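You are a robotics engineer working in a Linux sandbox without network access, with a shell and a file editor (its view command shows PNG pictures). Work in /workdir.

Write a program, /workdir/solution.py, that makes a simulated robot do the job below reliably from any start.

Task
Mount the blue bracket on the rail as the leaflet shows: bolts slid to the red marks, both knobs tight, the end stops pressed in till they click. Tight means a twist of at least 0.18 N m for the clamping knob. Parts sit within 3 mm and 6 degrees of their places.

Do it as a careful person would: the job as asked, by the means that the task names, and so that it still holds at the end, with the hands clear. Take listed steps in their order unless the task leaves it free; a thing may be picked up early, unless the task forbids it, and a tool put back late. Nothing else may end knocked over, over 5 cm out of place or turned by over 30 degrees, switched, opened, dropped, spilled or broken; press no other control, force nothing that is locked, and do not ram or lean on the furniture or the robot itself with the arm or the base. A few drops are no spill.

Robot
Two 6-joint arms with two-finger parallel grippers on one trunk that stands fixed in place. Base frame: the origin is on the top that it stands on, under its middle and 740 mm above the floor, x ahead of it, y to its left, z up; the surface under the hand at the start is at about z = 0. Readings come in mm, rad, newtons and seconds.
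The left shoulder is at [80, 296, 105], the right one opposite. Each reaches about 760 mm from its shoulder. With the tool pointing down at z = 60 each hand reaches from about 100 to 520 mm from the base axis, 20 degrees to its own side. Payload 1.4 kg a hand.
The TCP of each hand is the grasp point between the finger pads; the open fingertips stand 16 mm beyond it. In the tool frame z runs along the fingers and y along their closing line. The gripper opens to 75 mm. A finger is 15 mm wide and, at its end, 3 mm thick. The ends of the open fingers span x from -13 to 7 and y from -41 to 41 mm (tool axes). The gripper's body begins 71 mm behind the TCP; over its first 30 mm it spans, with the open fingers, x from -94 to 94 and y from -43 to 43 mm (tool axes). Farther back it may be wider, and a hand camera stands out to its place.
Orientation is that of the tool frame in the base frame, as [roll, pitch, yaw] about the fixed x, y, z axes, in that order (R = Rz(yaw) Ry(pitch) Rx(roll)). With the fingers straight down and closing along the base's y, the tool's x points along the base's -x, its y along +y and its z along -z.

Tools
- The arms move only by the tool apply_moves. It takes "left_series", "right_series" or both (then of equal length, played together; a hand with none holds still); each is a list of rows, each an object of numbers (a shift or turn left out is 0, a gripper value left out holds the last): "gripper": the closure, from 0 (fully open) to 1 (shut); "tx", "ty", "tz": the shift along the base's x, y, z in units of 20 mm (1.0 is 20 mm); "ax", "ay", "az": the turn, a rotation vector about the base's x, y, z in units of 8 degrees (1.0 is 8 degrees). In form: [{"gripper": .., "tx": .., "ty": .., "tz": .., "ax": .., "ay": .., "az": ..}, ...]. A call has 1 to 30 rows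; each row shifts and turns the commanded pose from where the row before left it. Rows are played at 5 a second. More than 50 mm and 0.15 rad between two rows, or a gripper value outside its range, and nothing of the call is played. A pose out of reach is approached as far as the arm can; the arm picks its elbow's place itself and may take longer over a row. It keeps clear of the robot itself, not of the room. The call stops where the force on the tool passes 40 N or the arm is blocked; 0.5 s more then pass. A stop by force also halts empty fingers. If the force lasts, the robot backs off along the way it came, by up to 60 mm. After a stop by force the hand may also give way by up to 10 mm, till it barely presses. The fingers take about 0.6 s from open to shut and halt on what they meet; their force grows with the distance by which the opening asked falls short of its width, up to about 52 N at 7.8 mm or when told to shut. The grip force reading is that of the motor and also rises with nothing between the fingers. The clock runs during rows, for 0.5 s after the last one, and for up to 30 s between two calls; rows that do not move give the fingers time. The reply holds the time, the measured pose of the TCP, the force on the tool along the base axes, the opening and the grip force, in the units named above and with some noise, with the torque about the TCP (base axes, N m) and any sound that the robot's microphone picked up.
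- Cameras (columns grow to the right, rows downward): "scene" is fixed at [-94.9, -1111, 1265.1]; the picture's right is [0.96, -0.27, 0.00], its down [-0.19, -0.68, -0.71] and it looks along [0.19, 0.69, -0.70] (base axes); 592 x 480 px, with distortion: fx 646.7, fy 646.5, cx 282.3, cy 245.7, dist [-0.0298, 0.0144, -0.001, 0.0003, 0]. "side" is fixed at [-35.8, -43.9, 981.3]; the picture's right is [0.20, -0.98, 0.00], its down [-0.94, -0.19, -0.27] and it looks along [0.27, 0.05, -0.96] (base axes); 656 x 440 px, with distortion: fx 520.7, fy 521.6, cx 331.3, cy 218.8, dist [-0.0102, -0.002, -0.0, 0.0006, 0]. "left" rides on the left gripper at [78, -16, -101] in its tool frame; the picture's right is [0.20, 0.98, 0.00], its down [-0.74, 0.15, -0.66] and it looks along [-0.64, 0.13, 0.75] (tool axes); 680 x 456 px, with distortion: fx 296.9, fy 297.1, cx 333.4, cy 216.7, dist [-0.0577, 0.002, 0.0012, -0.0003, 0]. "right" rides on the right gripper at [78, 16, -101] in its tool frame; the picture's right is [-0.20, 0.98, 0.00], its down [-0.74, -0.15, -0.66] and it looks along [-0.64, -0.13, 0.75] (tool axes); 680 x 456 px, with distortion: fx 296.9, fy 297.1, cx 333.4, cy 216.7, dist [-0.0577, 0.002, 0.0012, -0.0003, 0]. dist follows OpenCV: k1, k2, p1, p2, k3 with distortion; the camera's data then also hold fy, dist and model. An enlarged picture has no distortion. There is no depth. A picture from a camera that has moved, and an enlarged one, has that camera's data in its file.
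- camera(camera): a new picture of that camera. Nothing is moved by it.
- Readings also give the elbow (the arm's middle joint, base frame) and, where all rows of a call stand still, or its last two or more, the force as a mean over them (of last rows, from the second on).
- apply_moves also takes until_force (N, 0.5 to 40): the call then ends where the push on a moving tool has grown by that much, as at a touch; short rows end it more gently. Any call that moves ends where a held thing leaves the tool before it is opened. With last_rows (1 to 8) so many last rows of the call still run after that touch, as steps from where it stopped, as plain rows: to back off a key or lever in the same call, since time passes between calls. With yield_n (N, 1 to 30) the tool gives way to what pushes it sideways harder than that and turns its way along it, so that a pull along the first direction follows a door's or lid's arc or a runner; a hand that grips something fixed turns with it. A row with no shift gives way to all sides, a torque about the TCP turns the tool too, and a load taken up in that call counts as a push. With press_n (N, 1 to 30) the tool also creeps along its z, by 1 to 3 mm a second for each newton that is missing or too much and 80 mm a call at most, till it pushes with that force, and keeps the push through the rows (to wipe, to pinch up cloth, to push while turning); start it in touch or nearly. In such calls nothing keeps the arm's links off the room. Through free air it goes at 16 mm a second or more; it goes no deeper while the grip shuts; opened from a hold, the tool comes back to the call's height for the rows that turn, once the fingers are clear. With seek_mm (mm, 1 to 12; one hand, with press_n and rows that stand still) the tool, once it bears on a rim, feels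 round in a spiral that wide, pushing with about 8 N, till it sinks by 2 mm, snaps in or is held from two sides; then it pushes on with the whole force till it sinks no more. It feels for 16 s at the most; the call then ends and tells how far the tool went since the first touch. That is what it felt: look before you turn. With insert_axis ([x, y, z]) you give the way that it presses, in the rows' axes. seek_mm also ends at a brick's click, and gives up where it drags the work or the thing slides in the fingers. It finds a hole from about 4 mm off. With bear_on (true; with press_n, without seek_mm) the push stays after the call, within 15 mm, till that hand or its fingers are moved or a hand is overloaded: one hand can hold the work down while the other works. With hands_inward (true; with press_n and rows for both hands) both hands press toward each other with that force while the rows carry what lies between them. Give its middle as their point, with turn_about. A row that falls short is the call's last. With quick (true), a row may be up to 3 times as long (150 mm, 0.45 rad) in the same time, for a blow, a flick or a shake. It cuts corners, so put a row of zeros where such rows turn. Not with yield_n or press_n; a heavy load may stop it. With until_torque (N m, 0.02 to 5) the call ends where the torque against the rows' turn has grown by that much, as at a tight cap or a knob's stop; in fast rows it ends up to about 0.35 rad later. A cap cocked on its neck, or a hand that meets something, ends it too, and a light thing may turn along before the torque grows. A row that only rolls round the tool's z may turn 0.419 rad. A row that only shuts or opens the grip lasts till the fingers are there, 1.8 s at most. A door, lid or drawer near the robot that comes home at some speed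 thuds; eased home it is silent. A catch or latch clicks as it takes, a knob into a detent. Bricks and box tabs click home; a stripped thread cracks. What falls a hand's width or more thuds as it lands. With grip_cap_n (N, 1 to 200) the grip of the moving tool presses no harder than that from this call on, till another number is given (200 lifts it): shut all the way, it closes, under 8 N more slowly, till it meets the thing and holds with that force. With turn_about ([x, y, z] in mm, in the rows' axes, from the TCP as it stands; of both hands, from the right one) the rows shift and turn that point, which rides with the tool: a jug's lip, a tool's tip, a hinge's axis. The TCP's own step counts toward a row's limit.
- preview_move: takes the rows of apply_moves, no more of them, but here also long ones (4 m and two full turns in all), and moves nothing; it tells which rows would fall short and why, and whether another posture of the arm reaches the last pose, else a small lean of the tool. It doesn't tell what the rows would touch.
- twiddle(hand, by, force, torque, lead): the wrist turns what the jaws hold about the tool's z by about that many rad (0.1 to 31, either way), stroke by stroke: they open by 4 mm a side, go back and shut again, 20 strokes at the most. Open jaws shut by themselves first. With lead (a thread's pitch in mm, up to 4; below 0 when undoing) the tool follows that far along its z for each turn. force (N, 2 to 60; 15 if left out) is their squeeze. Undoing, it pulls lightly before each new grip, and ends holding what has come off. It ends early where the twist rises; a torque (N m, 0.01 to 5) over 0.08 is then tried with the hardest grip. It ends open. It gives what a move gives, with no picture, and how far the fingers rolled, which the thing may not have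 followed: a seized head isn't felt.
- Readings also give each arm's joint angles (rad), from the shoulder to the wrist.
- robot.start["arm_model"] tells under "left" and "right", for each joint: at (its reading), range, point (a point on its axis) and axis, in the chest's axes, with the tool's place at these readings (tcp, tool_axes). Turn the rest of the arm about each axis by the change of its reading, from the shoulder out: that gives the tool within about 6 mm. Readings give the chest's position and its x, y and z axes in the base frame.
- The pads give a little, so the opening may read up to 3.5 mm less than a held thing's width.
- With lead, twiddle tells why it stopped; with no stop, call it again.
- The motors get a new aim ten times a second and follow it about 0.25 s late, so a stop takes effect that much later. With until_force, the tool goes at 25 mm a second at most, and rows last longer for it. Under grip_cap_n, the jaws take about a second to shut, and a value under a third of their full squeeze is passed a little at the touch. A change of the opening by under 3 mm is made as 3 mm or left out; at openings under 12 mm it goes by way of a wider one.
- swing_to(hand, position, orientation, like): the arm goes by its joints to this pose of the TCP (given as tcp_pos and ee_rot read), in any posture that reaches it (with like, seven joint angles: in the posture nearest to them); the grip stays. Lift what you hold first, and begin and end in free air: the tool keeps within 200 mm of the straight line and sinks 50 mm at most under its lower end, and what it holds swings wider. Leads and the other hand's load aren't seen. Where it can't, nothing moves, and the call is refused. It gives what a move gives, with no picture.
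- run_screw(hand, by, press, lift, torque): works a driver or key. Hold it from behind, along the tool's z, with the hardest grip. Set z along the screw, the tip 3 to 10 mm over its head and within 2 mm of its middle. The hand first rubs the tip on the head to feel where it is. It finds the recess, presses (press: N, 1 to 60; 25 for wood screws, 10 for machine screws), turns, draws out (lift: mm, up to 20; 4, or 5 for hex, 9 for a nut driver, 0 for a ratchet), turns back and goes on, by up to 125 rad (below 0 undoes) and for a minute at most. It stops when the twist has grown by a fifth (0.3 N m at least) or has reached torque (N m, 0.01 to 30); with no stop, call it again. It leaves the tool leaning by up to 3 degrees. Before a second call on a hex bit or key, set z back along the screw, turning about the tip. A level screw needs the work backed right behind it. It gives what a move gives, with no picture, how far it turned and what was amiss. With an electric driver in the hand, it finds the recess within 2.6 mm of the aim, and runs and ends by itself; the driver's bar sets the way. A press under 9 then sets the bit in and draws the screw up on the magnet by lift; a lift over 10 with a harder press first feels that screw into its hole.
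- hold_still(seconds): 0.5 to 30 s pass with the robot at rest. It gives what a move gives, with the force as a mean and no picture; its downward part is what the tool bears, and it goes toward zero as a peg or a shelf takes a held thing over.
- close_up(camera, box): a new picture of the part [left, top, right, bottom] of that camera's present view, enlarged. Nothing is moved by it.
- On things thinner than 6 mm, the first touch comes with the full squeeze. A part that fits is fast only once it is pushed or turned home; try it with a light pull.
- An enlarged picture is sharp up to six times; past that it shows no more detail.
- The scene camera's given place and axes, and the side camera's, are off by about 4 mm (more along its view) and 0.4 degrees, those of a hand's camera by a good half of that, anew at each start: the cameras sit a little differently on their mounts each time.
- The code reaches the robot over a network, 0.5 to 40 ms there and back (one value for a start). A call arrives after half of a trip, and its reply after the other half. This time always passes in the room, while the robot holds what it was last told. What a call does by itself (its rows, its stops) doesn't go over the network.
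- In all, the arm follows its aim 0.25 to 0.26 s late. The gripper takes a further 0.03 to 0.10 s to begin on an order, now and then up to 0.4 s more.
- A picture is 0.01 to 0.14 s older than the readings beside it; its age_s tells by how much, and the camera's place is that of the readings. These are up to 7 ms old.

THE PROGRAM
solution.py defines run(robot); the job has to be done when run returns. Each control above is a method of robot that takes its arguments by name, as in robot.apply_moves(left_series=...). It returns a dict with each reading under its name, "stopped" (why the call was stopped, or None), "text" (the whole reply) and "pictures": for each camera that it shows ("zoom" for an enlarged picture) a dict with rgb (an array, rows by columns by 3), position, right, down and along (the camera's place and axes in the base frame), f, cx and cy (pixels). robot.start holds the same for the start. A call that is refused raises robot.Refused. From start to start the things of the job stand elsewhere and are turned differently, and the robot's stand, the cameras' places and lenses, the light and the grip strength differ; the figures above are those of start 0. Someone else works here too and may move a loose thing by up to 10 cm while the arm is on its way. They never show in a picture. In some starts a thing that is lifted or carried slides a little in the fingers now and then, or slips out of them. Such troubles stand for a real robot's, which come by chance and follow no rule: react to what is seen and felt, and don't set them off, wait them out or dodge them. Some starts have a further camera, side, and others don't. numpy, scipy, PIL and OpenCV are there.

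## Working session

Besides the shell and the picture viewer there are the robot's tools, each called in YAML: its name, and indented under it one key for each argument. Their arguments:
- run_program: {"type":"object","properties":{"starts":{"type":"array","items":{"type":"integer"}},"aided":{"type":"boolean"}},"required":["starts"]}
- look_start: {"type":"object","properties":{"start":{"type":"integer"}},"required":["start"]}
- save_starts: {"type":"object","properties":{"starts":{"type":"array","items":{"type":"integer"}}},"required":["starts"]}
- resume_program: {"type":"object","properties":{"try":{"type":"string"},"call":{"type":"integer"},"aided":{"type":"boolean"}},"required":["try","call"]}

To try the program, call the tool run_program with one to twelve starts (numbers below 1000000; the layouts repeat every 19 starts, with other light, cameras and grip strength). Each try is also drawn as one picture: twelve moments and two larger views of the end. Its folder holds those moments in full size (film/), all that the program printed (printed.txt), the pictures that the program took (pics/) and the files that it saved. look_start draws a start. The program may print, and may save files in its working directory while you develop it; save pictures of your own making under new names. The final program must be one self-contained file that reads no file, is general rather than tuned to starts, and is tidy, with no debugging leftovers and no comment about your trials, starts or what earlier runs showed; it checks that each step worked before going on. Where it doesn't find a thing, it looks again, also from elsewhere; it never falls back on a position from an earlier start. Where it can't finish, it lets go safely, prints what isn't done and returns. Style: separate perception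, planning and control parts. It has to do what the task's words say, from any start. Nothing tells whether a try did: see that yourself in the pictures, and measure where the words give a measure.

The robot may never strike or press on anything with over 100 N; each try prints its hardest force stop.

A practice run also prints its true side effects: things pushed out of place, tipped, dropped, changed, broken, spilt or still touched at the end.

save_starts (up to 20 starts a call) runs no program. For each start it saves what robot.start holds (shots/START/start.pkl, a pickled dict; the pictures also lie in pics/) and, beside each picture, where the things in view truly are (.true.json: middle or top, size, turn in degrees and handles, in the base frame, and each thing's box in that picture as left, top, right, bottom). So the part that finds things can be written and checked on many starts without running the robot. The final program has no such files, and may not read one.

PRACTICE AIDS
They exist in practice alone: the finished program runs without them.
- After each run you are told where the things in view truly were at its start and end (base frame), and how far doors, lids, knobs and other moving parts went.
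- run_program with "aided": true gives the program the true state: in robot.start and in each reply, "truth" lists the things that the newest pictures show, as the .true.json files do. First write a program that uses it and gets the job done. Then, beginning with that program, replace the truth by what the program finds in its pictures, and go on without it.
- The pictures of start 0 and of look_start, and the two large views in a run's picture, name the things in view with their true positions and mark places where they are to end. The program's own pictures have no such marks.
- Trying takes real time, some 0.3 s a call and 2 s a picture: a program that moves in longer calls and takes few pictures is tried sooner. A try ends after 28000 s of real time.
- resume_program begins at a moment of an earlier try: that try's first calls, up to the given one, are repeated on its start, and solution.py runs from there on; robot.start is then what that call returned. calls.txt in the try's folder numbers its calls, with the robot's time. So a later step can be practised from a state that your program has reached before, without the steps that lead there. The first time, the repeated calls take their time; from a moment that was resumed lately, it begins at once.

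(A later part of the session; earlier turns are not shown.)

```bash
cd /workdir; cat src/c_perception.py
```

```text
# =============================================================================
# PERCEPTION: colours, coarse search and exact fits of known shapes in pictures
# =============================================================================

CREASE = np.cos(50 * DEG)
SHAPE_ERROR = 0.12
LOOSE_SPREAD = (4, 4, 6, 0.08, 0.08, 0.15)
LEANING_SPREAD = (4, 4, 6, 0.2, 0.2, 0.2)
RAIL_SPREAD = (20, 20, 20, 0.1, 0.1, 0.1)
BOARD_SPREAD = (8, 8, 1, 0.005, 0.005, 0.05)
HELD_SPREAD = (1.2, 0.5, 1.2, 0.012, 0.025, 0.05)
SLIPPED_SPREAD = (3, 1, 4, 0.04, 0.2, 0.15)
FAINT = 0.4    # how much an edge counts that parts no colours
GOOD = 0.66    # the score from which a sighting leaves no doubt
CLEAR = 0.6    # from which a part counts as found
FAIR = 0.5     # from which a thing is believed to be where it is expected


def chroma(image):
    """Warmth runs from blue over grey to wood; hue from gold over wood and brown to red."""
    red, green, blue = np.moveaxis(np.log(image + np.float32(8)), -1, 0)
    return red - blue, red - 2 * green + blue


def wood_chroma(picture):
    """The table's warmth, hue and brightness, from a picture whose upper half shows mostly the table."""
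    image = picture["rgb"][:len(picture["rgb"]) // 2]
    warmth, hue = chroma(image)
    wooden = warmth > 0.7 * np.percentile(warmth, 75)
    return tuple(float(np.median(values[wooden])) for values in (warmth, hue, image.max(2)))


def colour_evidence(image, wood):
    """For each colour, how likely each pixel is to show it."""
    warmth, hue = chroma(image)
    hue, level = hue - wood[1], image.max(2)
    maps = np.full((WOOD + 1, *level.shape), 0.5, np.float32)
    glare = np.clip((level / wood[2] - 0.8) / 0.2, 0, 1)   # turns red to pink
    maps[RED] = expit((hue - 0.45 + 0.17 * glare) / 0.05) * expit((warmth - 0.2) / 0.05)
    maps[GOLD] = expit((-hue - 0.25) / 0.04) * expit((warmth - 0.2) / 0.05)
    maps[BLUE] = expit((-warmth - 0.25) / 0.05)
    grey = expit((0.55 * wood[0] - warmth) / 0.04) * (1 - maps[BLUE])
    maps[DARK] = grey * (0.4 + 0.6 * expit((110 - level) / 12))
    maps[METAL] = grey * expit((level - 75) / 10)
    wooden = np.clip(1 - grey - maps[RED] - maps[GOLD] - maps[BLUE], 0, 1)
    maps[DARK] += wooden * 0.6 * expit((0.4 - level / wood[2]) / 0.05)   # black gloss mirrors the wood
    maps[BROWN] = wooden * expit((hue - 0.07) / 0.025)
    maps[WOOD] = wooden
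    return maps


def stated_pose(picture):
    axes = np.array([picture["right"], picture["down"], picture["along"]], float).T
    return pose(Rotation.from_matrix(axes).as_matrix(), picture["position"])


def sample(image, pixels, outside=None):
    pixels = pixels.astype(np.float32)
    border = cv2.BORDER_REPLICATE if outside is None else cv2.BORDER_CONSTANT
    return cv2.remap(image, pixels[..., 0], pixels[..., 1], cv2.INTER_LINEAR, borderMode=border,
                     borderValue=outside or 0)


class Lens:
    """A camera's place and its projection."""

    def __init__(self, picture, camera_pose):
        self.pose, self.focal = camera_pose, float(picture["f"])
        self.middle = np.array([picture["cx"], picture["cy"]], float)
        self.size = np.array(picture["rgb"].shape[1::-1])

    @property
    def eye(self):
        return self.pose[:3, 3]

    def project(self, points):
        local = transform(inverse(self.pose), points)
        return local[..., :2] / np.maximum(local[..., 2:], 1) * self.focal + self.middle

    def rays(self, pixels):
        return unit(np.c_[(pixels - self.middle) / self.focal, np.ones(len(pixels))]) @ self.pose[:3, :3].T

    def on_level(self, pixels, height):
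        rays = self.rays(pixels)
        return self.eye + rays * ((height - self.eye[2]) / np.minimum(rays[:, 2:], -1e-3))

    def shows(self, points, margin=4):
        pixels = self.project(points)
        ahead = (points - self.eye) @ self.pose[:3, 2] > 10
        return ahead & (pixels > margin).all(-1) & (pixels < self.size - margin).all(-1)


class View(Lens):
    """A picture without distortion, with its colours and the bodies of the hand that took it."""

    def __init__(self, picture, camera_pose, wood, hand):
        super().__init__(picture, camera_pose)
        rgb, self.hand = np.ascontiguousarray(picture["rgb"]), hand
        if picture.get("dist") is not None:
            old, new = (np.array([[self.focal, 0, self.middle[0]], [0, fy, self.middle[1]], [0, 0, 1]])
                        for fy in (picture.get("fy", self.focal), self.focal))
            rgb = cv2.undistort(rgb, old, np.array(picture["dist"], float), None, new)
        self.image = cv2.GaussianBlur(rgb.astype(np.float32), (0, 0), 0.7)
        self.colours = colour_evidence(self.image, wood)

    def silhouette(self, bodies, height=-np.inf):
        """The colour that the solids which rise above a height give each pixel; later ones cover earlier ones."""
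        canvas = np.zeros(self.size[::-1], np.uint8)
        for shape, T in bodies:
            for edges, colour in facets(shape, T, self.eye):
                corners = self.ahead(edges)
                if len(corners) and edges[..., 2].max() > height:
                    paint(canvas, self.project(corners), colour)
        return canvas

    def ahead(self, edges):
        """The ends of the parts of these edges that lie before the camera."""
        depth = (edges - self.eye) @ self.pose[:3, 2] - 20
        cut = depth.prod(1) < 0
        share = depth[cut, :1] / (depth[cut, :1] - depth[cut, 1:])
        return np.vstack([edges[depth >= 0], edges[cut, 0] + share * (edges[cut, 1] - edges[cut, 0])])

    def hidden(self, others, colour=-1, height=-np.inf, margin=2):
        """Where a thing of this colour and at this height can't be told from the other bodies and the hand."""
        taller = (self.silhouette(others, height) > 0) | (self.silhouette(self.hand) > 0)
        return grown(taller | (self.silhouette(others) == colour), margin)


def grown(mask, margin):
    return cv2.dilate(mask.astype(np.uint8), np.ones((2 * margin + 1,) * 2)) > 0


def paint(canvas, pixels, value):
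    hull = cv2.convexHull(np.int32(np.clip(pixels, -100000, 100000) * 16))
    cv2.fillConvexPoly(canvas, hull, int(value), shift=4)


def looks_grey(normals, rays):
    """Polished steel looks grey only where it mirrors what is above the table."""
    slope = (rays * normals).sum(-1)
    return (slope < 0) & (rays[..., 2] > 2 * slope * normals[..., 2])


def facets(shape, T, eye):
    """The edges and colour of each solid, and after a polished one those of its faces that look grey."""
    for solid in shape.solids:
        edges = transform(T, solid.edges)
        yield edges, solid.colour
        if solid.colour == MIRROR:
            for plane in solid.planes:
                face = edges[(abs(solid.edges @ plane[:3] + plane[3]) < 1e-6).all(1)]
                if looks_grey(T[:3, :3] @ plane[:3], unit(face.mean((0, 1)) - eye)):
                    yield face, METAL


def cast(bodies, eye, rays):
    """The first hit of each ray: distance, normal, colour and the number of the body."""
    n = len(rays)
    depth, normal, colour, owner = np.full(n, np.inf), np.zeros((n, 3)), np.zeros(n, int), np.full(n, -1)
    for k, (shape, T) in enumerate(bodies):
        d, facing, c = shape.cast(transform(inverse(T), eye), rays @ T[:3, :3])
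        first = d < depth
        depth[first], normal[first], colour[first], owner[first] = d[first], facing[first] @ T[:3, :3].T, c[first], k
    colour[(colour == MIRROR) & looks_grey(normal, rays)] = METAL
    return depth, normal, colour, owner


class Outline:
    """Points on the visible edges of a shape, and the picture's edges within reach of each."""

    def __init__(self, shape, T, view, others, reach, spacing=4):
        self.view = view
        points, across = self.spread(shape, T, spacing)
        placed = transform(T, points)
        pixels, distance = view.project(placed), length(placed - view.eye)
        beside = view.rays(np.r_[pixels - 0.4 * across, pixels + 0.4 * across])
        depth, normal, colour, owner = (a.reshape(2, len(points), *a.shape[1:])
                                        for a in cast([(shape, T), *others, *view.hand], view.eye, beside))
        slack, own = 0.3 + 2.4 * distance / view.focal, owner == 0
        on_shape = (own & (abs(depth - distance) < slack)).any(0) | (own[0] != own[1])
        depth = np.minimum(depth, 1e6)
        marked = ((colour[0] != colour[1]) | ((normal[0] * normal[1]).sum(1) < CREASE)
                  | (abs(depth[0] - depth[1]) > 2 * slack + 1))
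        use = on_shape & marked & (np.minimum(depth.max(0), (depth + 2.5 * own).min(0)) > distance - slack)
        self.points, self.pixels, self.across = points[use], pixels[use], across[use]
        colours = np.where(own | (colour[0] == colour[1]), colour, UNKNOWN)[:, use]
        self.plain = np.where((colours[0] == colours[1]) | (colours <= MIRROR).all(0), FAINT, 1)
        self.offsets, self.weights = np.zeros((2, 0, 1))
        if use.any():
            self.match(colours, reach)

    def spread(self, shape, T, spacing):
        """Evenly spaced points on contours and creases, and the direction across each in the picture."""
        eye = transform(inverse(T), self.view.eye)
        facing = np.einsum("ekj,ej->ek", shape.edge_normals, eye - shape.edges[:, 0]) > 0
        crease = (shape.edge_normals[:, 0] * shape.edge_normals[:, 1]).sum(1) < CREASE
        contour = (facing[:, 0] != facing[:, 1]) & ~shape.edge_of_hole
        edges = shape.edges[contour | crease & (facing.any(1) | shape.edge_of_hole)]
        ends = self.view.project(transform(T, edges))
        run = ends[:, 1] - ends[:, 0]
        total = np.r_[0, np.cumsum(np.minimum(length(run), 1200))]
        at = np.arange(spacing / 2, total[-1], spacing)
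        k = np.searchsorted(total, at) - 1
        share = (at - total[k]) / (total[k + 1] - total[k])
        points = edges[k, 0] + share[:, None] * (edges[k, 1] - edges[k, 0])
        shown = self.view.shows(transform(T, points))
        return points[shown], (unit(run[k])[:, ::-1] * (-1, 1))[shown]

    def match(self, colours, reach):
        """Weigh the edges across each point by their contrast and by the colours on their sides."""
        steps = np.arange(-reach - 2, reach + 3)
        line = self.pixels[:, None] + steps[:, None] * self.across[:, None]
        along = 1.5 * self.across[:, None, ::-1] * (1, -1)
        profile = sum(sample(self.view.image, line + k * along) for k in (-1, 0, 1)) / 3
        slope = length(profile[:, 2:] - profile[:, :-2]) / 2
        before, here, after = slope[:, :-2], slope[:, 1:-1], slope[:, 2:]
        peak = (here >= before) & (here > after)
        self.offsets = steps[2:-2] + peak * 0.5 * (before - after) / np.minimum(before - 2 * here + after, -1e-6)
        contrast = (here / (length(profile[:, 2:-2]) + 60)) ** 2
        column, row = np.moveaxis(np.clip(np.rint(line), 0, self.view.size - 1).astype(int), -1, 0)
        evidence = self.view.colours[colours[..., None], row, column]
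        rise = evidence[..., 4:] - evidence[..., :-4]
        fitting = np.where(self.plain[:, None] < 1, 0.7, np.clip(0.45 + rise[1] - rise[0], 0.1, 1))
        self.weights = peak * fitting * contrast / (contrast + 0.05 ** 2)

    def pull(self, T, pivot, blur):
        """Per point: how far the nearby edges lie, how well they show, and its motion per twist."""
        placed, view = transform(T, self.points), self.view
        gaps = self.offsets - ((view.project(placed) - self.pixels) * self.across).sum(1)[:, None]
        near = self.weights * np.exp(-0.5 * (gaps / blur) ** 2)
        total = near.sum(1)
        local = transform(inverse(view.pose), placed)
        gain = np.c_[self.across, -(self.across * local[:, :2]).sum(1) / local[:, 2]] * view.focal / local[:, 2:]
        gain = gain @ view.pose[:3, :3].T
        return ((near * gaps).sum(1) / np.maximum(total, 1e-9), total / (total + 0.15) * np.sqrt(near.max(1)),
                np.c_[gain, np.cross(placed - pivot, gain)])


@dataclass
class Sighting:
    pose: np.ndarray
    support: float        # the share of its outline that lies on edges of the picture
    strain: float         # how far it is from where it was expected, in squared spreads
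    colouring: float = 0  # how much better its colour fits inside it than around it
    shown: float = 0      # the share of it that nothing hides

    @property
    def score(self):
        return self.support + 0.4 * self.colouring - 0.005 * min(self.strain, 16)


def best_of(sightings):
    return max(sightings, key=lambda sighting: sighting.score)


def fit(shape, T, views, others, spread, frame=None, reaches=(12, 6, 3)):
    """Move a shape from T until its edges lie on the pictures' edges.

    The six spreads say how far it may be off, along and about the axes of the frame. Its distance
    from the camera is judged by its size, which is trusted only as far as the shape is exact.
    """
    start = frame = pose(p=transform(T, shape.centre)) if frame is None else frame
    in_frame, axes = inverse(frame) @ T, np.kron(np.eye(2), frame[:3, :3])
    doubt = np.r_[transform(T, shape.centre) - views[0].eye, 0, 0, 0] * SHAPE_ERROR / shape.radius
    stiffness = np.linalg.inv(axes @ np.diag(np.square(spread)) @ axes.T + np.outer(doubt, doubt))
    for reach in reaches:
        outlines = [Outline(shape, frame @ in_frame, view, others, reach) for view in views]
        if sum(len(outline.points) for outline in outlines) < 12:
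            return Sighting(T, 0.0, 0.0)
        for blur in np.array([0.5, 0.5, 0.4, 0.4, 0.3, 0.3]) * reach:
            gap, weight, motion = map(np.concatenate,
                                      zip(*[o.pull(frame @ in_frame, frame[:3, 3], blur) for o in outlines]))
            weighted = motion.T * weight / (6 * blur ** 2)
            frame = nudged(frame, np.linalg.solve(weighted @ motion + stiffness,
                                                  weighted @ gap + stiffness @ difference(start, frame)))
    off, plain = difference(start, frame), np.concatenate([outline.plain for outline in outlines])
    frame = nudged(frame, doubt * (doubt @ stiffness @ off))
    return Sighting(frame @ in_frame, float(np.average(weight, weights=plain)), float(off @ stiffness @ off))


def colouring(kind, T, view, hidden):
    """The evidence for a thing's colours inside its silhouette less that around it, and the share of it that shows."""
    painted = view.silhouette([(kind.shape, T)])
    band = max(3, int(3 * view.focal / length(T[:3, 3] - view.eye)))
    inside, around = (painted > MIRROR) & ~hidden, grown(painted, band) & (painted == 0) & ~hidden
    if inside.sum() < 20:
        return 0.0, 0.0
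    own = view.colours[(painted[inside], *np.nonzero(inside))].mean()
    beside = view.colours[kind.colour][around].mean() if around.any() else 0
    return float(own - beside), float(1 - hidden[painted > 0].mean())


def edge_directions(image, faint):
    """Two maps that hold the doubled angle of the edge at each pixel, as a vector as long as the edge is clear."""
    image = cv2.GaussianBlur(np.float32(image), (0, 0), 1.0)
    down, right = np.gradient(np.atleast_3d(image), axis=(0, 1))
    xx, yy, xy = ((a * b).sum(2) for a, b in ((right, right), (down, down), (right, down)))
    return [xx_yy / (xx + yy + faint ** 2) for xx_yy in (xx - yy, 2 * xy)]


def coarse_poses(kind, views, hidden, seed, radius):
    """Match a thing's colours and edges on a level plane: for each rest, matches and poses, the best first.

    The seed is a point of the top that the thing lies on, within the radius of its middle.
    """
    shape, eye = kind.shape, views[0].eye
    colours = sorted({kind.colour} | {solid.colour for solid in shape.solids} - {MIRROR})
    step, level = shape.radius / 30, seed[2] + (shape.centre[2] - shape.low[2])
    half, reach = 45, int(radius / step) + 1
    ticks = np.arange(-half - reach, half + reach + 1) * step
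    plane = np.dstack([*np.meshgrid(ticks + seed[0], ticks + seed[1]), np.full((len(ticks),) * 2, level)])
    maps = seen = 0
    for view, covered in zip(views, hidden):
        pixels = view.project(plane)
        shown = sample(np.float32(~covered), pixels, 0)
        edges = edge_directions(np.log(sample(view.image, pixels) + 20), 0.06)
        maps = maps + shown * np.array([sample(view.colours[colour], pixels) - 0.4 for colour in colours] + edges)
        seen = seen + shown
    maps = maps / np.maximum(seen, 1)
    for rest in kind.rests:
        found, span = [], 2 * np.pi / (kind.folds if rest[1] % 180 == 0 else 1)
        for yaw in np.arange(0, span - 1e-6, min(10 * DEG, 7 / shape.radius)):
            T, canvas = kind.resting(rest, yaw, seed), np.zeros((2 * half + 1,) * 2, np.uint8)
            for edges, colour in facets(shape, T, eye):
                rays = edges.reshape(-1, 3) - eye
                shadow = eye + rays * (level - eye[2]) / np.minimum(rays[:, 2:], -1)
                paint(canvas, (shadow - seed)[:, :2] / step + half, colour)
            rim = edge_directions(np.dstack([canvas > UNKNOWN, canvas > MIRROR]), 0.3)
            templates = np.float32([canvas == colour for colour in colours] + [2 * part for part in rim])
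            match = sum(cv2.matchTemplate(*pair, cv2.TM_CCORR) for pair in zip(maps, templates))
            _, best, _, at = cv2.minMaxLoc(match)
            found.append((best, moved(T, np.r_[(np.array(at) - reach) * step, 0])))
        yield sorted(found, key=lambda pair: -pair[0])


def pose_gap(kind, A, B):
    """How far the corners of a thing are apart between two poses, its symmetry aside."""
    corners = kind.shape.corners
    return length(transform(A @ kind.alike(), corners) - transform(B, corners)).max(1).min()


def nearest_alike(kind, T, like):
    """Of the poses that look the same as T, the one turned most like another."""
    alike = T @ kind.alike()
    return alike[(alike[:, :3, :3] * like[:3, :3]).sum((1, 2)).argmax()]


def guessed(kind, T, views, others, spread, reach, hidden):
    """The sighting from a guess at a pose; it counts less if much is hidden, and nothing inside another body."""
    found = sight(kind, T, views, others, spread, reach=reach, hidden=hidden)
    core = transform(found.pose, 0.7 * kind.shape.corners + 0.3 * kind.shape.centre)
    found.support *= min(1, found.shown / 0.6) * (room(core, 0, others, -np.inf) > -1.5)
    return found


def locate(kind, views, others, seed, radius, spread, tries=3, reach=2.5):
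    """The best sighting of a thing that lies in any of its ways within a radius of the seed."""
    hidden = [view.hidden(others, kind.colour, seed[2] + 9) for view in views]
    ranked, starts = list(coarse_poses(kind, views, hidden, seed, radius)), []
    least = 0.7 * max(poses[0][0] for poses in ranked)
    for poses in ranked:
        own = []
        for match, T in poses:
            if match > least and len(own) < tries and all(pose_gap(kind, T, B) > kind.shape.radius / 12 for B in own):
                own.append(T)
        starts += own
    if not starts:
        return Sighting(np.eye(4), 0.0, 0.0)
    best = best_of(guessed(kind, T, views, others, spread, reach, hidden[0]) for T in starts)
    twins = best.pose @ np.array([np.eye(4), *kind.twins])
    again = best_of(guessed(kind, T, views, others, spread, reach, hidden[0]) for T in twins)
    again.strain += best.strain
    return best_of([best, again])


def settled(kind, found, view, others):
    """The sighting with the part put level in its nearest way of lying, unless it is seen to lean."""
    T, centre = found.pose, transform(found.pose, kind.shape.centre)
    ups = np.vstack([kind.alike()[:, :3, :3] @ turn(axis, tilt * DEG)[2, :3] for axis, tilt in kind.rests])
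    up = ups[(ups @ T[2, :3]).argmax()]
    if angle_between(up, T[2, :3]) > 15 * DEG:
        return found
    T = pose(aligning(T[:3, :3] @ up, Z) @ T[:3, :3])
    T = moved(T, centre - transform(T, kind.shape.centre))
    level = sight(kind, T, [view], others, (3, 3, 3, 0.008, 0.008, 0.1), reach=1.5)
    return level if level.support > found.support - 0.06 else found


def sight(kind, T, views, others, spread, frame=None, reach=2.5, hidden=None):
    """Fit a thing whose edges lie within a reach (in mm) of those at T, and judge the fit."""
    view = views[0]
    scale = view.focal / length(transform(T, kind.shape.centre) - view.eye)
    finest = max(3, 0.8 * scale)
    widest = max(1.5 * finest, reach * scale)
    reaches = np.rint(np.geomspace(widest, finest, 2 + int(np.log2(widest / finest)))).astype(int)
    found = fit(kind.shape, T, views, others, spread, frame, reaches)
    if hidden is None:
        hidden = view.hidden(others, kind.colour, transform(T, kind.shape.centre)[2])
    found.colouring, found.shown = colouring(kind, found.pose, view, hidden)
    return found


def leaning(kind, found, view, others):
    """The sighting of a part, or a clearly better one in which it leans on something."""
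    centre = transform(found.pose, kind.shape.centre)
    hidden = view.hidden(others, kind.colour, centre[2])
    axes = rotation(np.outer(np.arange(0, 360, 45) * DEG + heading(found.pose[:3, 2]), Z)) @ X
    starts = [turn(axis, tilt * DEG, centre) @ found.pose @ twin
              for axis in axes for tilt in (17, 32, 50) for twin in (np.eye(4), *kind.twins)]
    best = best_of(guessed(kind, T, [view], others, LEANING_SPREAD, 4, hidden) for T in starts)
    best = guessed(kind, best.pose, [view], others, LOOSE_SPREAD, 2.5, hidden)
    better = best.support > found.support + 0.05 and best.score > found.score + 0.05
    return best if better and best.shown > 0.8 else found


def thread_evidence(T, view):
    """How clearly the stripes of a thread show along the shank of a bolt at T, from 0 to 1."""
    heights, facing = np.arange(13, 28, 0.1), heading(transform(inverse(T), view.eye))
    lines = rings([(5, z) for z in heights], facing + np.array([-0.3, 0, 0.3])).reshape(-1, 3, 3)
    level = np.log(sample(view.image, view.project(transform(T, lines))).sum(-1) + 30)
    level = (level - level.mean(0)) * np.hanning(len(heights))[:, None]
    waves = np.exp(2j * np.pi * np.outer(np.linspace(0.75, 1.3, 12) / PITCH, heights))
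    return np.interp((4 * abs(waves @ level) / len(heights)).min(1).max(), (0.04, 0.15), (0, 1))


def bolt_score(found, view, black):
    """Steel may mirror the table, and in strong light black bodies look like steel.

    So the less a bolt's colour tells, the more its thread counts; before a black body it has to show.
    """
    thread, inside = thread_evidence(found.pose, view), view.silhouette([(BOLT.shape, found.pose)]) > 0
    doubt = (black & inside).sum() / max(inside.sum(), 1)
    return found.score + thread * max(0.14, 0.25 - 0.4 * found.colouring) - 0.25 * doubt * (1 - thread)


def recognise(kind, view, others, seed, radius, expected=None):
    """The pose of a loose part within a radius of the seed, and its score; an expected pose is tried too."""
    black = view.silhouette(others) == DARK

    def score(sighting):
        return bolt_score(sighting, view, black) if kind is BOLT else sighting.score + kind.faint

    found = locate(kind, [view], others, seed, radius, LOOSE_SPREAD)
    if expected is not None:
        starts = moved(expected, 5 * np.array([0 * X, X, -X, Y, -Y]) @ view.pose[:3, :3].T)
        still = max((sight(kind, T, [view], others, LOOSE_SPREAD, reach=4) for T in starts), key=score)
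        found = found if score(found) > score(still) + 0.03 else still
    if score(found) < FAIR - 0.05:
        return found.pose, score(found)
    if found.score < GOOD + kind.vivid:
        found = leaning(kind, found, view, others)
    return settled(kind, found, view, others).pose, score(found)


def in_fingers(kind, T, view, others, pads):
    """The sighting of a part that is held at T, unless it is clearly seen to have slid or swung between the pads."""
    found = sight(kind, T, [view], others, HELD_SPREAD, pads)
    if found.support > 0.45 and found.strain < 6:
        return found
    slides = [shift(x, 0, z) @ turn(Y, tilt) for (x, z), tilt in itertools.product(
        ((0, 0), (0, 5), (0, -5), (4, 0), (-4, 0)), (-0.25, 0, 0.25))]
    slid = best_of(sight(kind, pads @ slide @ inverse(pads) @ T, [view], others, SLIPPED_SPREAD, pads, 4)
                   for slide in slides)
    again = sight(kind, slid.pose, [view], others, HELD_SPREAD, pads)
    clearly = 0.03 + 0.01 * pose_gap(kind, again.pose, found.pose)
    return again if again.score > found.score + clearly and again.support > found.support + clearly / 2 else found


def board_near(place, views, others):
    """The board that the views show near a place, or None."""
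    views = sorted(views, key=lambda view: angle_between(place - view.eye, view.pose[:3, :3] @ (0, -0.3, 1)))[:4]
    found = [locate(kind, views, others, place * (1, 1, 0), 90, BOARD_SPREAD, 2, 6) for kind in BOARDS]
    best = int(np.argmax([sighting.score for sighting in found]))
    return Thing(BOARDS[best], found[best].pose) if found[best].score > 0.35 else None


def patches(kind, view, hidden, level, least=0.1):
    """The places on a level plane of patches that have a thing's colour and about its size."""
    mask = ((view.colours[kind.colour] > 0.5) & ~hidden).astype(np.uint8)
    mask = cv2.morphologyEx(mask, cv2.MORPH_CLOSE, np.ones((3, 3)))
    _, _, stats, middles = cv2.connectedComponentsWithStats(mask)
    if len(stats) < 2:
        return np.zeros((0, 3))
    places = view.on_level(middles[1:], level)
    depth = (places - view.eye) @ view.pose[:3, 2]
    full = np.prod(np.sort(kind.shape.high - kind.shape.low)[1:])
    share = stats[1:, cv2.CC_STAT_AREA] * (depth / view.focal) ** 2 / full
    order = np.argsort(abs(np.log(share / 0.7)))
    return places[order][((share > least) & (share < 3))[order]]
```

```bash
cd /workdir; cat src/e_control.py; ls runs/037_start116/pics | grep png | tr '\n' ' '
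```

```text
# =============================================================================
# CONTROL: moving the soft arms exactly, gripping, and taking pictures
# =============================================================================

ROW_NAMES = ("tx", "ty", "tz", "ax", "ay", "az")
ROW_UNITS = np.repeat([20.0, 8 * DEG], 3)
DITHER = np.array([1, 1, -1, 1, -1, 1])
SHOULDER = np.eye(6)[1]
SAFE_HEIGHT = 150.0
SLACK = np.array([7, 20, 17, 15, 15, 13]) / 1000   # how far arms of this kind typically trail


class Arm(ArmModel):
    """One arm with its gripper and camera.

    Friction lets each joint trail its command by some slack, so moves lead by that slack
    and the command is then taken back to the middle, where the joint stays put.
    """

    def __init__(self, robot, side):
        self.robot, self.side, self.lens = robot, side, robot.start["pictures"][side]
        super().__init__(Chain(robot.start, side), np.eye(4))
        self.note(robot.start)
        self.mount, self.mount_support = inverse(self.tool) @ stated_pose(self.lens), 0.15
        self.wood = wood_chroma(self.lens)
        self.command, self.slack = self.reading, SLACK
        self.sag = np.zeros(6)
        self.held, self.width = None, 0.0   # the part in the fingers, posed in the tool frame, and its width
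        self.shut, self.clicks = False, 0

    def note(self, reply):
        R = Rotation.from_euler("xyz", reply[f"{self.side}_ee_rot"]).as_matrix()
        self.reading = self.nominal.inverse(pose(R, reply[f"{self.side}_tcp_pos"]))
        self.opening = float(reply[f"{self.side}_width"])
        self.wrench = np.r_[reply[f"{self.side}_wrist_force"], reply[f"{self.side}_ft_torque"]]

    def load(self):
        """The bodies that the hand holds."""
        return [(self.held.kind.shape, self.tool @ self.held.pose)] if self.held else []

    def grips(self, width):
        return max(width - 4.5, 1.0) < self.opening < width + 2.5

    def ask(self, control, **arguments):
        try:
            return getattr(self.robot, control)(**arguments)
        except self.robot.Refused as refusal:
            self.command = self.reading
            raise Trouble(f"the robot refused {control}: {refusal}") from refusal

    def send(self, rows, **until):
        """Play rows; tells whether the stop that was asked for has ended them."""
        for first in range(0, len(rows), 30):
            reply = self.ask("apply_moves", **{f"{self.side}_series": rows[first:first + 30]}, **until)
            self.note(reply)
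            self.clicks += any(sound in str(reply.get("heard")) for sound in ("snap", "click"))
            if reply["stopped"] or "out of reach" in reply["text"]:
                self.command, self.sag = self.reading, np.zeros(6)
                if until and "asked" in str(reply["stopped"]):
                    return True
                raise Trouble(f"the {self.side} arm stopped: {reply['stopped'] or 'out of reach'}")
        return False

    def play(self, commands, **until):
        """Send these joint commands, one a row; steps too long for a row are split."""
        if not np.isfinite(commands).all():
            raise Trouble(f"the way is out of the {self.side} arm's reach")
        commands = np.clip(commands, *(self.nominal.limits + (0.01, -0.01)).T)
        poses, rows = self.nominal.forward(np.vstack([self.command, commands])), []
        for twist in difference(poses[1:], poses[:-1]):
            parts = int(max(length(twist[:3]) / 48, length(twist[3:]) / 0.145)) + 1
            rows += [dict(zip(ROW_NAMES, map(float, twist / parts / ROW_UNITS)))] * parts
        self.command = np.array(commands[-1])
        return self.send(rows, **until)

    def resting(self, q):
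        """The command under which the joints stay at these true angles without pushing either way."""
        return q - self.offsets - self.sag

    def leading(self, path):
        """Commands that make the joints follow a path of true angles in spite of their friction."""
        link, lead, commands = self.joints, np.zeros(6), []
        for q in path:
            moving = ~(abs(q - link) < 0.001)
            lead = np.where(moving, np.sign(q - link) * self.slack, lead)
            if not commands:
                commands.append(link + lead)
            link = np.where(moving, q, link)
            commands.append(link + lead)
        return list(self.resting(np.array(commands)))

    def follow(self, path):
        commands = self.leading(path)
        self.play(commands + [commands[-1]] * 2 + [self.resting(path[-1])])

    def slide(self, *goals, step=8.0):
        """Move the tool straight from pose to pose, by about `step` mm a row."""
        self.follow(np.vstack([self.line(A, B, step) for A, B in zip((self.tool, *goals), goals)]))

    def sunk(self, q, depth):
        """The posture with the tool so much lower by a turn of the shoulder alone."""
        rate = (self.chain.forward(q) - self.chain.forward(q + 0.01 * SHOULDER))[2, 3] / 0.01
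        return q + np.multiply.outer(depth, SHOULDER) / rate

    def lower(self, depth, step=2.5):
        """Sink by the shoulder alone; friction holds the other joints, so the tool doesn't stray."""
        path = self.sunk(self.joints, np.linspace(0, depth, 2 + int(abs(depth) / step)))
        rest = np.where(SHOULDER, self.resting(path), self.command)
        commands = list(rest + np.sign(depth) * self.slack * SHOULDER)
        self.play(commands + [commands[-1]] * 2 + [rest[-1]])

    def rise(self):
        self.lower(-RAISE, 5)

    def press(self):
        """Push down with the fingertips, ever harder and with a straight wrist, until something clicks."""
        start, clicks, trim = self.joints, self.clicks, np.zeros(6)
        for force in np.linspace(6, HARDEST_PUSH, 9):
            lead = self.bending(start, force) + np.clip(self.levers(start) / 30, -1, 1) * self.slack
            self.play(np.linspace(self.command, self.resting(start) + lead + trim, 3)[1:])
            trim -= 0.8 * WRIST * (self.joints - start)
            log("press", force, (self.joints - start) * 1000, trim * 1000, self.wrench[:3])
            if self.clicks > clicks:
                break
        self.play(np.linspace(self.command, self.resting(start), 6)[1:])

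    def relax(self):
        """Stop pushing on anything."""
        self.play([self.resting(self.joints)])

    def reach(self, q, tolerance=0.5, tries=6):
        """Go exactly to a posture close by: come to it from one side, again and again, and learn the sag."""
        ramp = [-self.slack - 0.012] * 3 + [self.slack - rest for rest in (0.012, 0.009, 0.006, 0.003, 0, 0, 0)]
        for k in range(tries):
            self.play([*self.resting(q + DITHER * ramp), self.resting(q)])
            off = (self.tool - self.chain.forward(q))[:3, 3]
            gain = np.interp(length(off), (0.5, 2.5), (0.4, 0.9))
            self.sag = np.clip(self.sag + gain * (self.joints - q), -0.07, 0.07)
            log("    reach", np.round(off, 2).tolist(), self.sag * 1000)
            if max(length(off[:2]), abs(off[2]) / 2) < tolerance * (1 + 0.1 * k):
                break

    def go(self, tool, tolerance):
        """Move the tool straight to a pose, and then exactly."""
        self.slide(tool)
        self.reach(self.chain.inverse(tool), tolerance, 4)

    def line_up(self, tool, height, tolerance):
        """Tell whether lowering the tool by `height` would take it to a pose, and correct the arm if not.

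        Without a height the fingers are already beside the work, so the arm isn't rocked.
        """
        q, point = self.sunk(self.chain.inverse(tool), -height), self.held.pose if self.held else shift(z=FINGERTIP)
        if not np.isfinite(q).all():
            raise Trouble(f"the place is out of the {self.side} arm's reach")
        off = difference(self.chain.forward(q) @ point, self.tool @ point)
        log("aim", off * np.repeat([1, 1000], 3))
        if max(length(off[:2]), abs(off[2]) / 2, 30 * length(off[3:])) < tolerance:
            return True
        ways = np.sign(q - self.joints)
        if length(off[:3]) > 5 or not height:
            self.slide(self.chain.forward(q))
        if height:
            self.reach(q, 0.7 * tolerance)
        else:
            self.sag = self.sag + 0.4 * (self.joints - q)
            self.slack = np.clip(self.slack - 0.3 * ways * (self.joints - q), SLACK / 2, 2 * SLACK)
        return False

    def swivel(self, place, grasp, start, end):
        """Take the tool, in a grasp, round the z of a place from one angle to another."""
        if abs(end - start) > 0.1:
            self.follow(self.chain.inverse(place @ turn(Z, spaced(start, end, 0.13)) @ grasp))

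    def sweep(self, corners):
        """Follow the corners of a way through free air, easing in and out."""
        dense = np.vstack([np.linspace(a, b, 20) for a, b in zip(corners, corners[1:])])
        tools = self.chain.forward(dense)
        steps = difference(tools[1:], tools[:-1])
        size = np.r_[0, np.cumsum(np.maximum(length(steps[:, :3]) / 36, length(steps[:, 3:]) / 0.125) + 1e-9)]
        rows = np.arange(int(size[-1]) + 3)
        speed = np.minimum(np.minimum(rows, rows[::-1]) * 0.4 + 0.25, 1)
        at = np.cumsum(speed) / speed.sum() * size[-1]
        self.follow(np.column_stack([np.interp(at, size, column) for column in dense.T]))
        off = difference(self.tool, tools[-1])
        if length(off[:3]) > 35 or length(off[3:]) > 0.15:
            raise Trouble(f"the {self.side} arm fell short")

    def travel(self, goal, bodies):
        """Go to a posture by a way that keeps the arm and its load clear of the bodies."""
        load = None if self.held is None else transform(self.held.pose, self.held.kind.shape.corners)
        way = self.path(self.joints, goal, self.opening, bodies, load)
        if way is None:
            raise Trouble(f"no clear way for the {self.side} arm")
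        self.sweep(way)

    def feel_slack(self):
        """Rock all joints past their friction, in free air, to learn its size and the middle."""
        middle, swings, ends = self.command, np.array([0.045, -0.04, 0.05, -0.05, 0.04, -0.045]), []
        for swing in swings:
            self.play(np.linspace(self.command, middle + swing * DITHER, 7)[1:])
            ends.append(self.command - self.reading)
        self.slack = (SLACK + np.clip(DITHER * (np.sign(swings) @ ends) / len(swings), 0, 0.06)) / 2
        self.command, self.sag = self.command - np.mean(ends, 0), np.zeros(6)
        self.follow([self.joints])

    def regain(self):
        """After a mishap the command is in doubt: rise into free air and feel for it there."""
        for _ in range(6):
            if self.tool[2, 3] > SAFE_HEIGHT:
                break
            self.command = self.resting(self.joints)
            self.lower(-30, 5)
        self.follow(np.linspace(self.joints, np.clip(self.joints, *(self.nominal.limits + (0.2, -0.2)).T), 4))
        self.feel_slack()

    def grip(self, opening):
        self.shut = opening == 0
        self.send([{"gripper": float(np.clip(1 - opening / FULL_OPENING, 0, 1))}])

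    def look(self, points=None):
        """A view from the hand's camera; an enlarged one if points are given that it has to show."""
        camera = self.tool @ self.mount
        if points is None:
            picture = self.ask("camera", camera=self.side)["pictures"][self.side]
        else:
            picture = self.ask("close_up", camera=self.side, box=self.frame(camera, points))["pictures"]["zoom"]
        hand = [(make_fingers(round(self.opening, 1)), self.tool), (PALM, self.tool)]
        return View(picture, camera, self.wood, hand)

    def frame(self, camera, points):
        """The box of the camera's picture that holds these points."""
        lens = Lens(self.lens, camera)
        slopes = np.clip((lens.project(points) - lens.middle) / lens.focal, -1.3, 1.3)
        bent = 1 + (0 if self.lens.get("dist") is None else self.lens["dist"][0]) * (slopes ** 2).sum(1, keepdims=True)
        pixels = np.clip(slopes * bent * lens.focal + lens.middle, 0, lens.size)
        half = lens.size * np.clip((np.ptp(pixels, axis=0) / lens.size).max(), 1 / 6, 1) / 2
        middle = np.clip((pixels.min(0) + pixels.max(0)) / 2, half, lens.size - half)
        return [int(v) for v in (*(middle - half), *(middle + half))]

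    def find_fingers(self):
        """Correct the camera's place on the hand by where it sees the fingers, if it sees them better."""
        fingers = make_fingers(round(self.opening, 1), 0, 4)
        view = self.look(transform(self.tool, np.vstack([fingers.corners, [(0, 0, 30)]])))
        view.hand = []
        rest = [(make_fingers(round(self.opening, 1), 4), self.tool)]
        found = fit(fingers, self.tool, [view], rest, (2, 2, 3, 0.002, 0.002, 0.002), view.pose, (24, 14, 8, 4, 3))
        if found.support > self.mount_support:
            self.mount, self.mount_support = inverse(found.pose) @ view.pose, found.support


def calibrate(arms, sightings, rail):
    """Fit each arm's joint offsets, stand and flange to sightings of the rail.

    A sighting holds the arm, its joint readings and the rail's pose in the camera's frame.
    Returns the rail's pose and the typical misfit in mm.
    """
    spreads = np.r_[0.015, 0.015, 0.015, 0.05, 0.04, 0.05, [20] * 3, 0.006, 0.006, 0.002, [1.2] * 3, [0.005] * 3]
    top = shift(z=RAIL_TOP)

    def unpack(x):
        tweaks = x[3:].reshape(len(arms), -1) * spreads
        chains = [arm.nominal.corrected(nudged(arm.nominal.home, tweak[6:12]) @ inverse(arm.nominal.home),
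                                        nudged(np.eye(4), tweak[12:])) for arm, tweak in zip(arms, tweaks)]
        return shift(*x[:2]) @ turn(Z, x[2]), chains, tweaks[:, :6]

    def misfit(x):
        flat, chains, offsets = unpack(x)
        seen, read = [], []
        for arm, chain, offset in zip(arms, chains, offsets):
            read.append((chain.forward(chain.at + offset) - arm.nominal.home)[:3, 3] / 2.5)
            own = [(reading, found) for by, reading, found in sightings if by is arm]
            if own:
                readings, found = map(np.array, zip(*own))
                seen.append(difference(chain.forward(readings + offset) @ arm.mount @ found @ top, flat @ top))
        return np.concatenate([(np.vstack(seen) / np.repeat([0.8, 0.007], 3)).ravel(), *read, x[3:]])

    guess = np.r_[rail[:2, 3], heading(rail[:3, 0]), np.zeros(len(arms) * len(spreads))]
    best = least_squares(misfit, guess, loss="soft_l1", f_scale=2.0, x_scale="jac", ftol=1e-4)
    flat, chains, offsets = unpack(best.x)
    for arm, chain, offset in zip(arms, chains, offsets):
        arm.chain, arm.offsets = chain, offset
    return flat, 0.8 * np.percentile(length(best.fun[:6 * len(sightings)].reshape(-1, 6)[:, :3]), 80)
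000_left.png 000_right.png 000_scene.png 000_side.png 001_zoom.png 014_zoom.png 028_left.png 029_zoom.png 032_left.png 033_zoom.png 036_left.png 037_zoom.png 039_left.png 040_zoom.png 043_left.png 045_left.png 048_left.png 050_left.png 053_left.png 059_right.png 060_zoom.png 063_right.png 064_zoom.png 066_right.png 067_zoom.png 070_right.png 071_zoom.png 074_right.png 076_right.png 079_right.png 081_right.png 084_right.png 087_right.png 089_right.png 090_zoom.png 091_zoom.png 092_zoom.png 094_zoom.png 095_zoom.png 097_right.png 1000_left.png 1001_zoom.png 1009_left.png 100_right.png 1010_zoom.png 1012_left.png 1013_zoom.png 101_zoom.png 1021_left.png 1022_zoom.png 1024_left.png 1025_zoom.png 1027_left.png 1028_zoom.png 102_zoom.png 1037_left.png 1038_zoom.png 103_zoom.png 1040_left.png 1041_zoom.png 1049_left.png 1050_zoom.png 1052_left.png 1053_zoom.png 1061_left.png 1062_zoom.png 1064_left.png 1065_zoom.png 1073_left.png 1074_zoom.png 1076_left.png 1077_zoom.png 1085_left.png 1086_zoom.png 1088_left.png 1089_zoom.png 108_left.png 1097_left.png 1098_zoom.png 1100_left.png 1101_zoom.png 1110_left.png 1111_zoom.png 1113_left.png 1114_zoom.png 1128_left.png 1129_zoom.png 1131_left.png 1132_zoom.png 113_right.png 1146_left.png 1147_zoom.png 1149_left.png 1150_zoom.png 115_right.png 1164_left.png 1165_zoom.png 116_zoom.png 117_zoom.png 1180_left.png 1181_zoom.png 1183_left.png 1184_zoom.png 119_right.png 1202_left.png 1203_zoom.png 1205_left.png 1206_zoom.png 1213_left.png 1214_zoom.png 1219_zoom.png 1232_right.png 1236_left.png 1237_zoom.png 123_left.png 1244_zoom.png 124_zoom.png 1255_zoom.png 1258_zoom.png 1259_right.png 1266_zoom.png 1267_right.png 1271_zoom.png 1272_right.png 1277_right.png 1278_zoom.png 1281_right.png 1282_zoom.png 1285_right.png 1286_zoom.png 1294_right.png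 1295_zoom.png 129_right.png 1300_zoom.png 130_zoom.png 1310_zoom.png 1313_zoom.png 1314_right.png 1322_zoom.png 1323_right.png 1328_right.png 1329_zoom.png 1332_right.png 1333_zoom.png 1337_right.png 1338_zoom.png 1342_right.png 1343_zoom.png 1351_right.png 1352_zoom.png 135_left.png 139_zoom.png 156_zoom.png 167_zoom.png 170_zoom.png 187_zoom.png 197_zoom.png 201_zoom.png 212_zoom.png 216_zoom.png 217_left.png 220_zoom.png 221_left.png 240_left.png 241_zoom.png 246_left.png 247_zoom.png 251_left.png 252_zoom.png 256_left.png 257_zoom.png 260_zoom.png 270_zoom.png 273_zoom.png 274_left.png 281_zoom.png 282_left.png 303_left.png 304_zoom.png 307_left.png 308_zoom.png 312_left.png 313_zoom.png 318_zoom.png 330_zoom.png 334_zoom.png 335_right.png 340_zoom.png 341_right.png 344_zoom.png 345_right.png 349_zoom.png 350_right.png 355_right.png 356_zoom.png 361_zoom.png 372_zoom.png 378_left.png 379_zoom.png 380_zoom.png 381_left.png 389_zoom.png 390_left.png 393_zoom.png 394_left.png 400_left.png 401_zoom.png 405_zoom.png 415_zoom.png 421_left.png 422_zoom.png 423_zoom.png 424_left.png 432_zoom.png 433_left.png 436_left.png 437_zoom.png 438_zoom.png 439_left.png 444_zoom.png 445_left.png 452_zoom.png 453_left.png 460_zoom.png 461_left.png 468_zoom.png 469_left.png 474_left.png 475_zoom.png 478_zoom.png 492_zoom.png 497_left.png 498_zoom.png 499_zoom.png 500_left.png 508_zoom.png 509_left.png 514_zoom.png 515_left.png 518_left.png 519_zoom.png 520_zoom.png 521_left.png 526_zoom.png 527_left.png 537_left.png 538_zoom.png 541_left.png 542_zoom.png 546_left.png 547_zoom.png 550_left.png 551_zoom.png 553_left.png 554_zoom.png 562_left.png 563_zoom.png 565_left.png 566_zoom.png 574_left.png 575_zoom.png 577_left.png 578_zoom.png 586_left.png 587_zoom.png 590_left.png 591_zoom.png 599_left.png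 600_zoom.png 608_left.png 609_zoom.png 617_left.png 618_zoom.png 627_left.png 628_zoom.png 630_left.png 631_zoom.png 639_left.png 640_zoom.png 648_left.png 649_zoom.png 651_left.png 652_zoom.png 654_left.png 655_zoom.png 663_left.png 664_zoom.png 666_left.png 667_zoom.png 676_left.png 677_zoom.png 685_left.png 686_zoom.png 694_left.png 695_zoom.png 703_left.png 704_zoom.png 712_left.png 713_zoom.png 722_left.png 723_zoom.png 731_left.png 732_zoom.png 740_left.png 741_zoom.png 755_left.png 756_zoom.png 771_left.png 772_zoom.png 774_left.png 775_zoom.png 777_left.png 778_zoom.png 780_left.png 781_zoom.png 796_left.png 797_zoom.png 799_left.png 800_zoom.png 815_left.png 816_zoom.png 818_left.png 819_zoom.png 826_left.png 827_zoom.png 832_zoom.png 842_zoom.png 846_right.png 847_zoom.png 848_zoom.png 849_right.png 855_zoom.png 856_right.png 860_right.png 861_zoom.png 862_zoom.png 863_right.png 869_zoom.png 870_right.png 872_zoom.png 873_right.png 883_right.png 884_zoom.png 888_left.png 889_zoom.png 893_left.png 894_zoom.png 896_left.png 897_zoom.png 899_left.png 900_zoom.png 909_left.png 910_zoom.png 912_left.png 913_zoom.png 921_left.png 922_zoom.png 924_left.png 925_zoom.png 933_left.png 934_zoom.png 936_left.png 937_zoom.png 945_left.png 946_zoom.png 948_left.png 949_zoom.png 957_left.png 958_zoom.png 960_left.png 961_zoom.png 970_left.png 971_zoom.png 973_left.png 974_zoom.png 982_left.png 983_zoom.png 985_left.png 986_zoom.png 988_left.png 989_zoom.png 997_left.png 998_zoom.png 
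```

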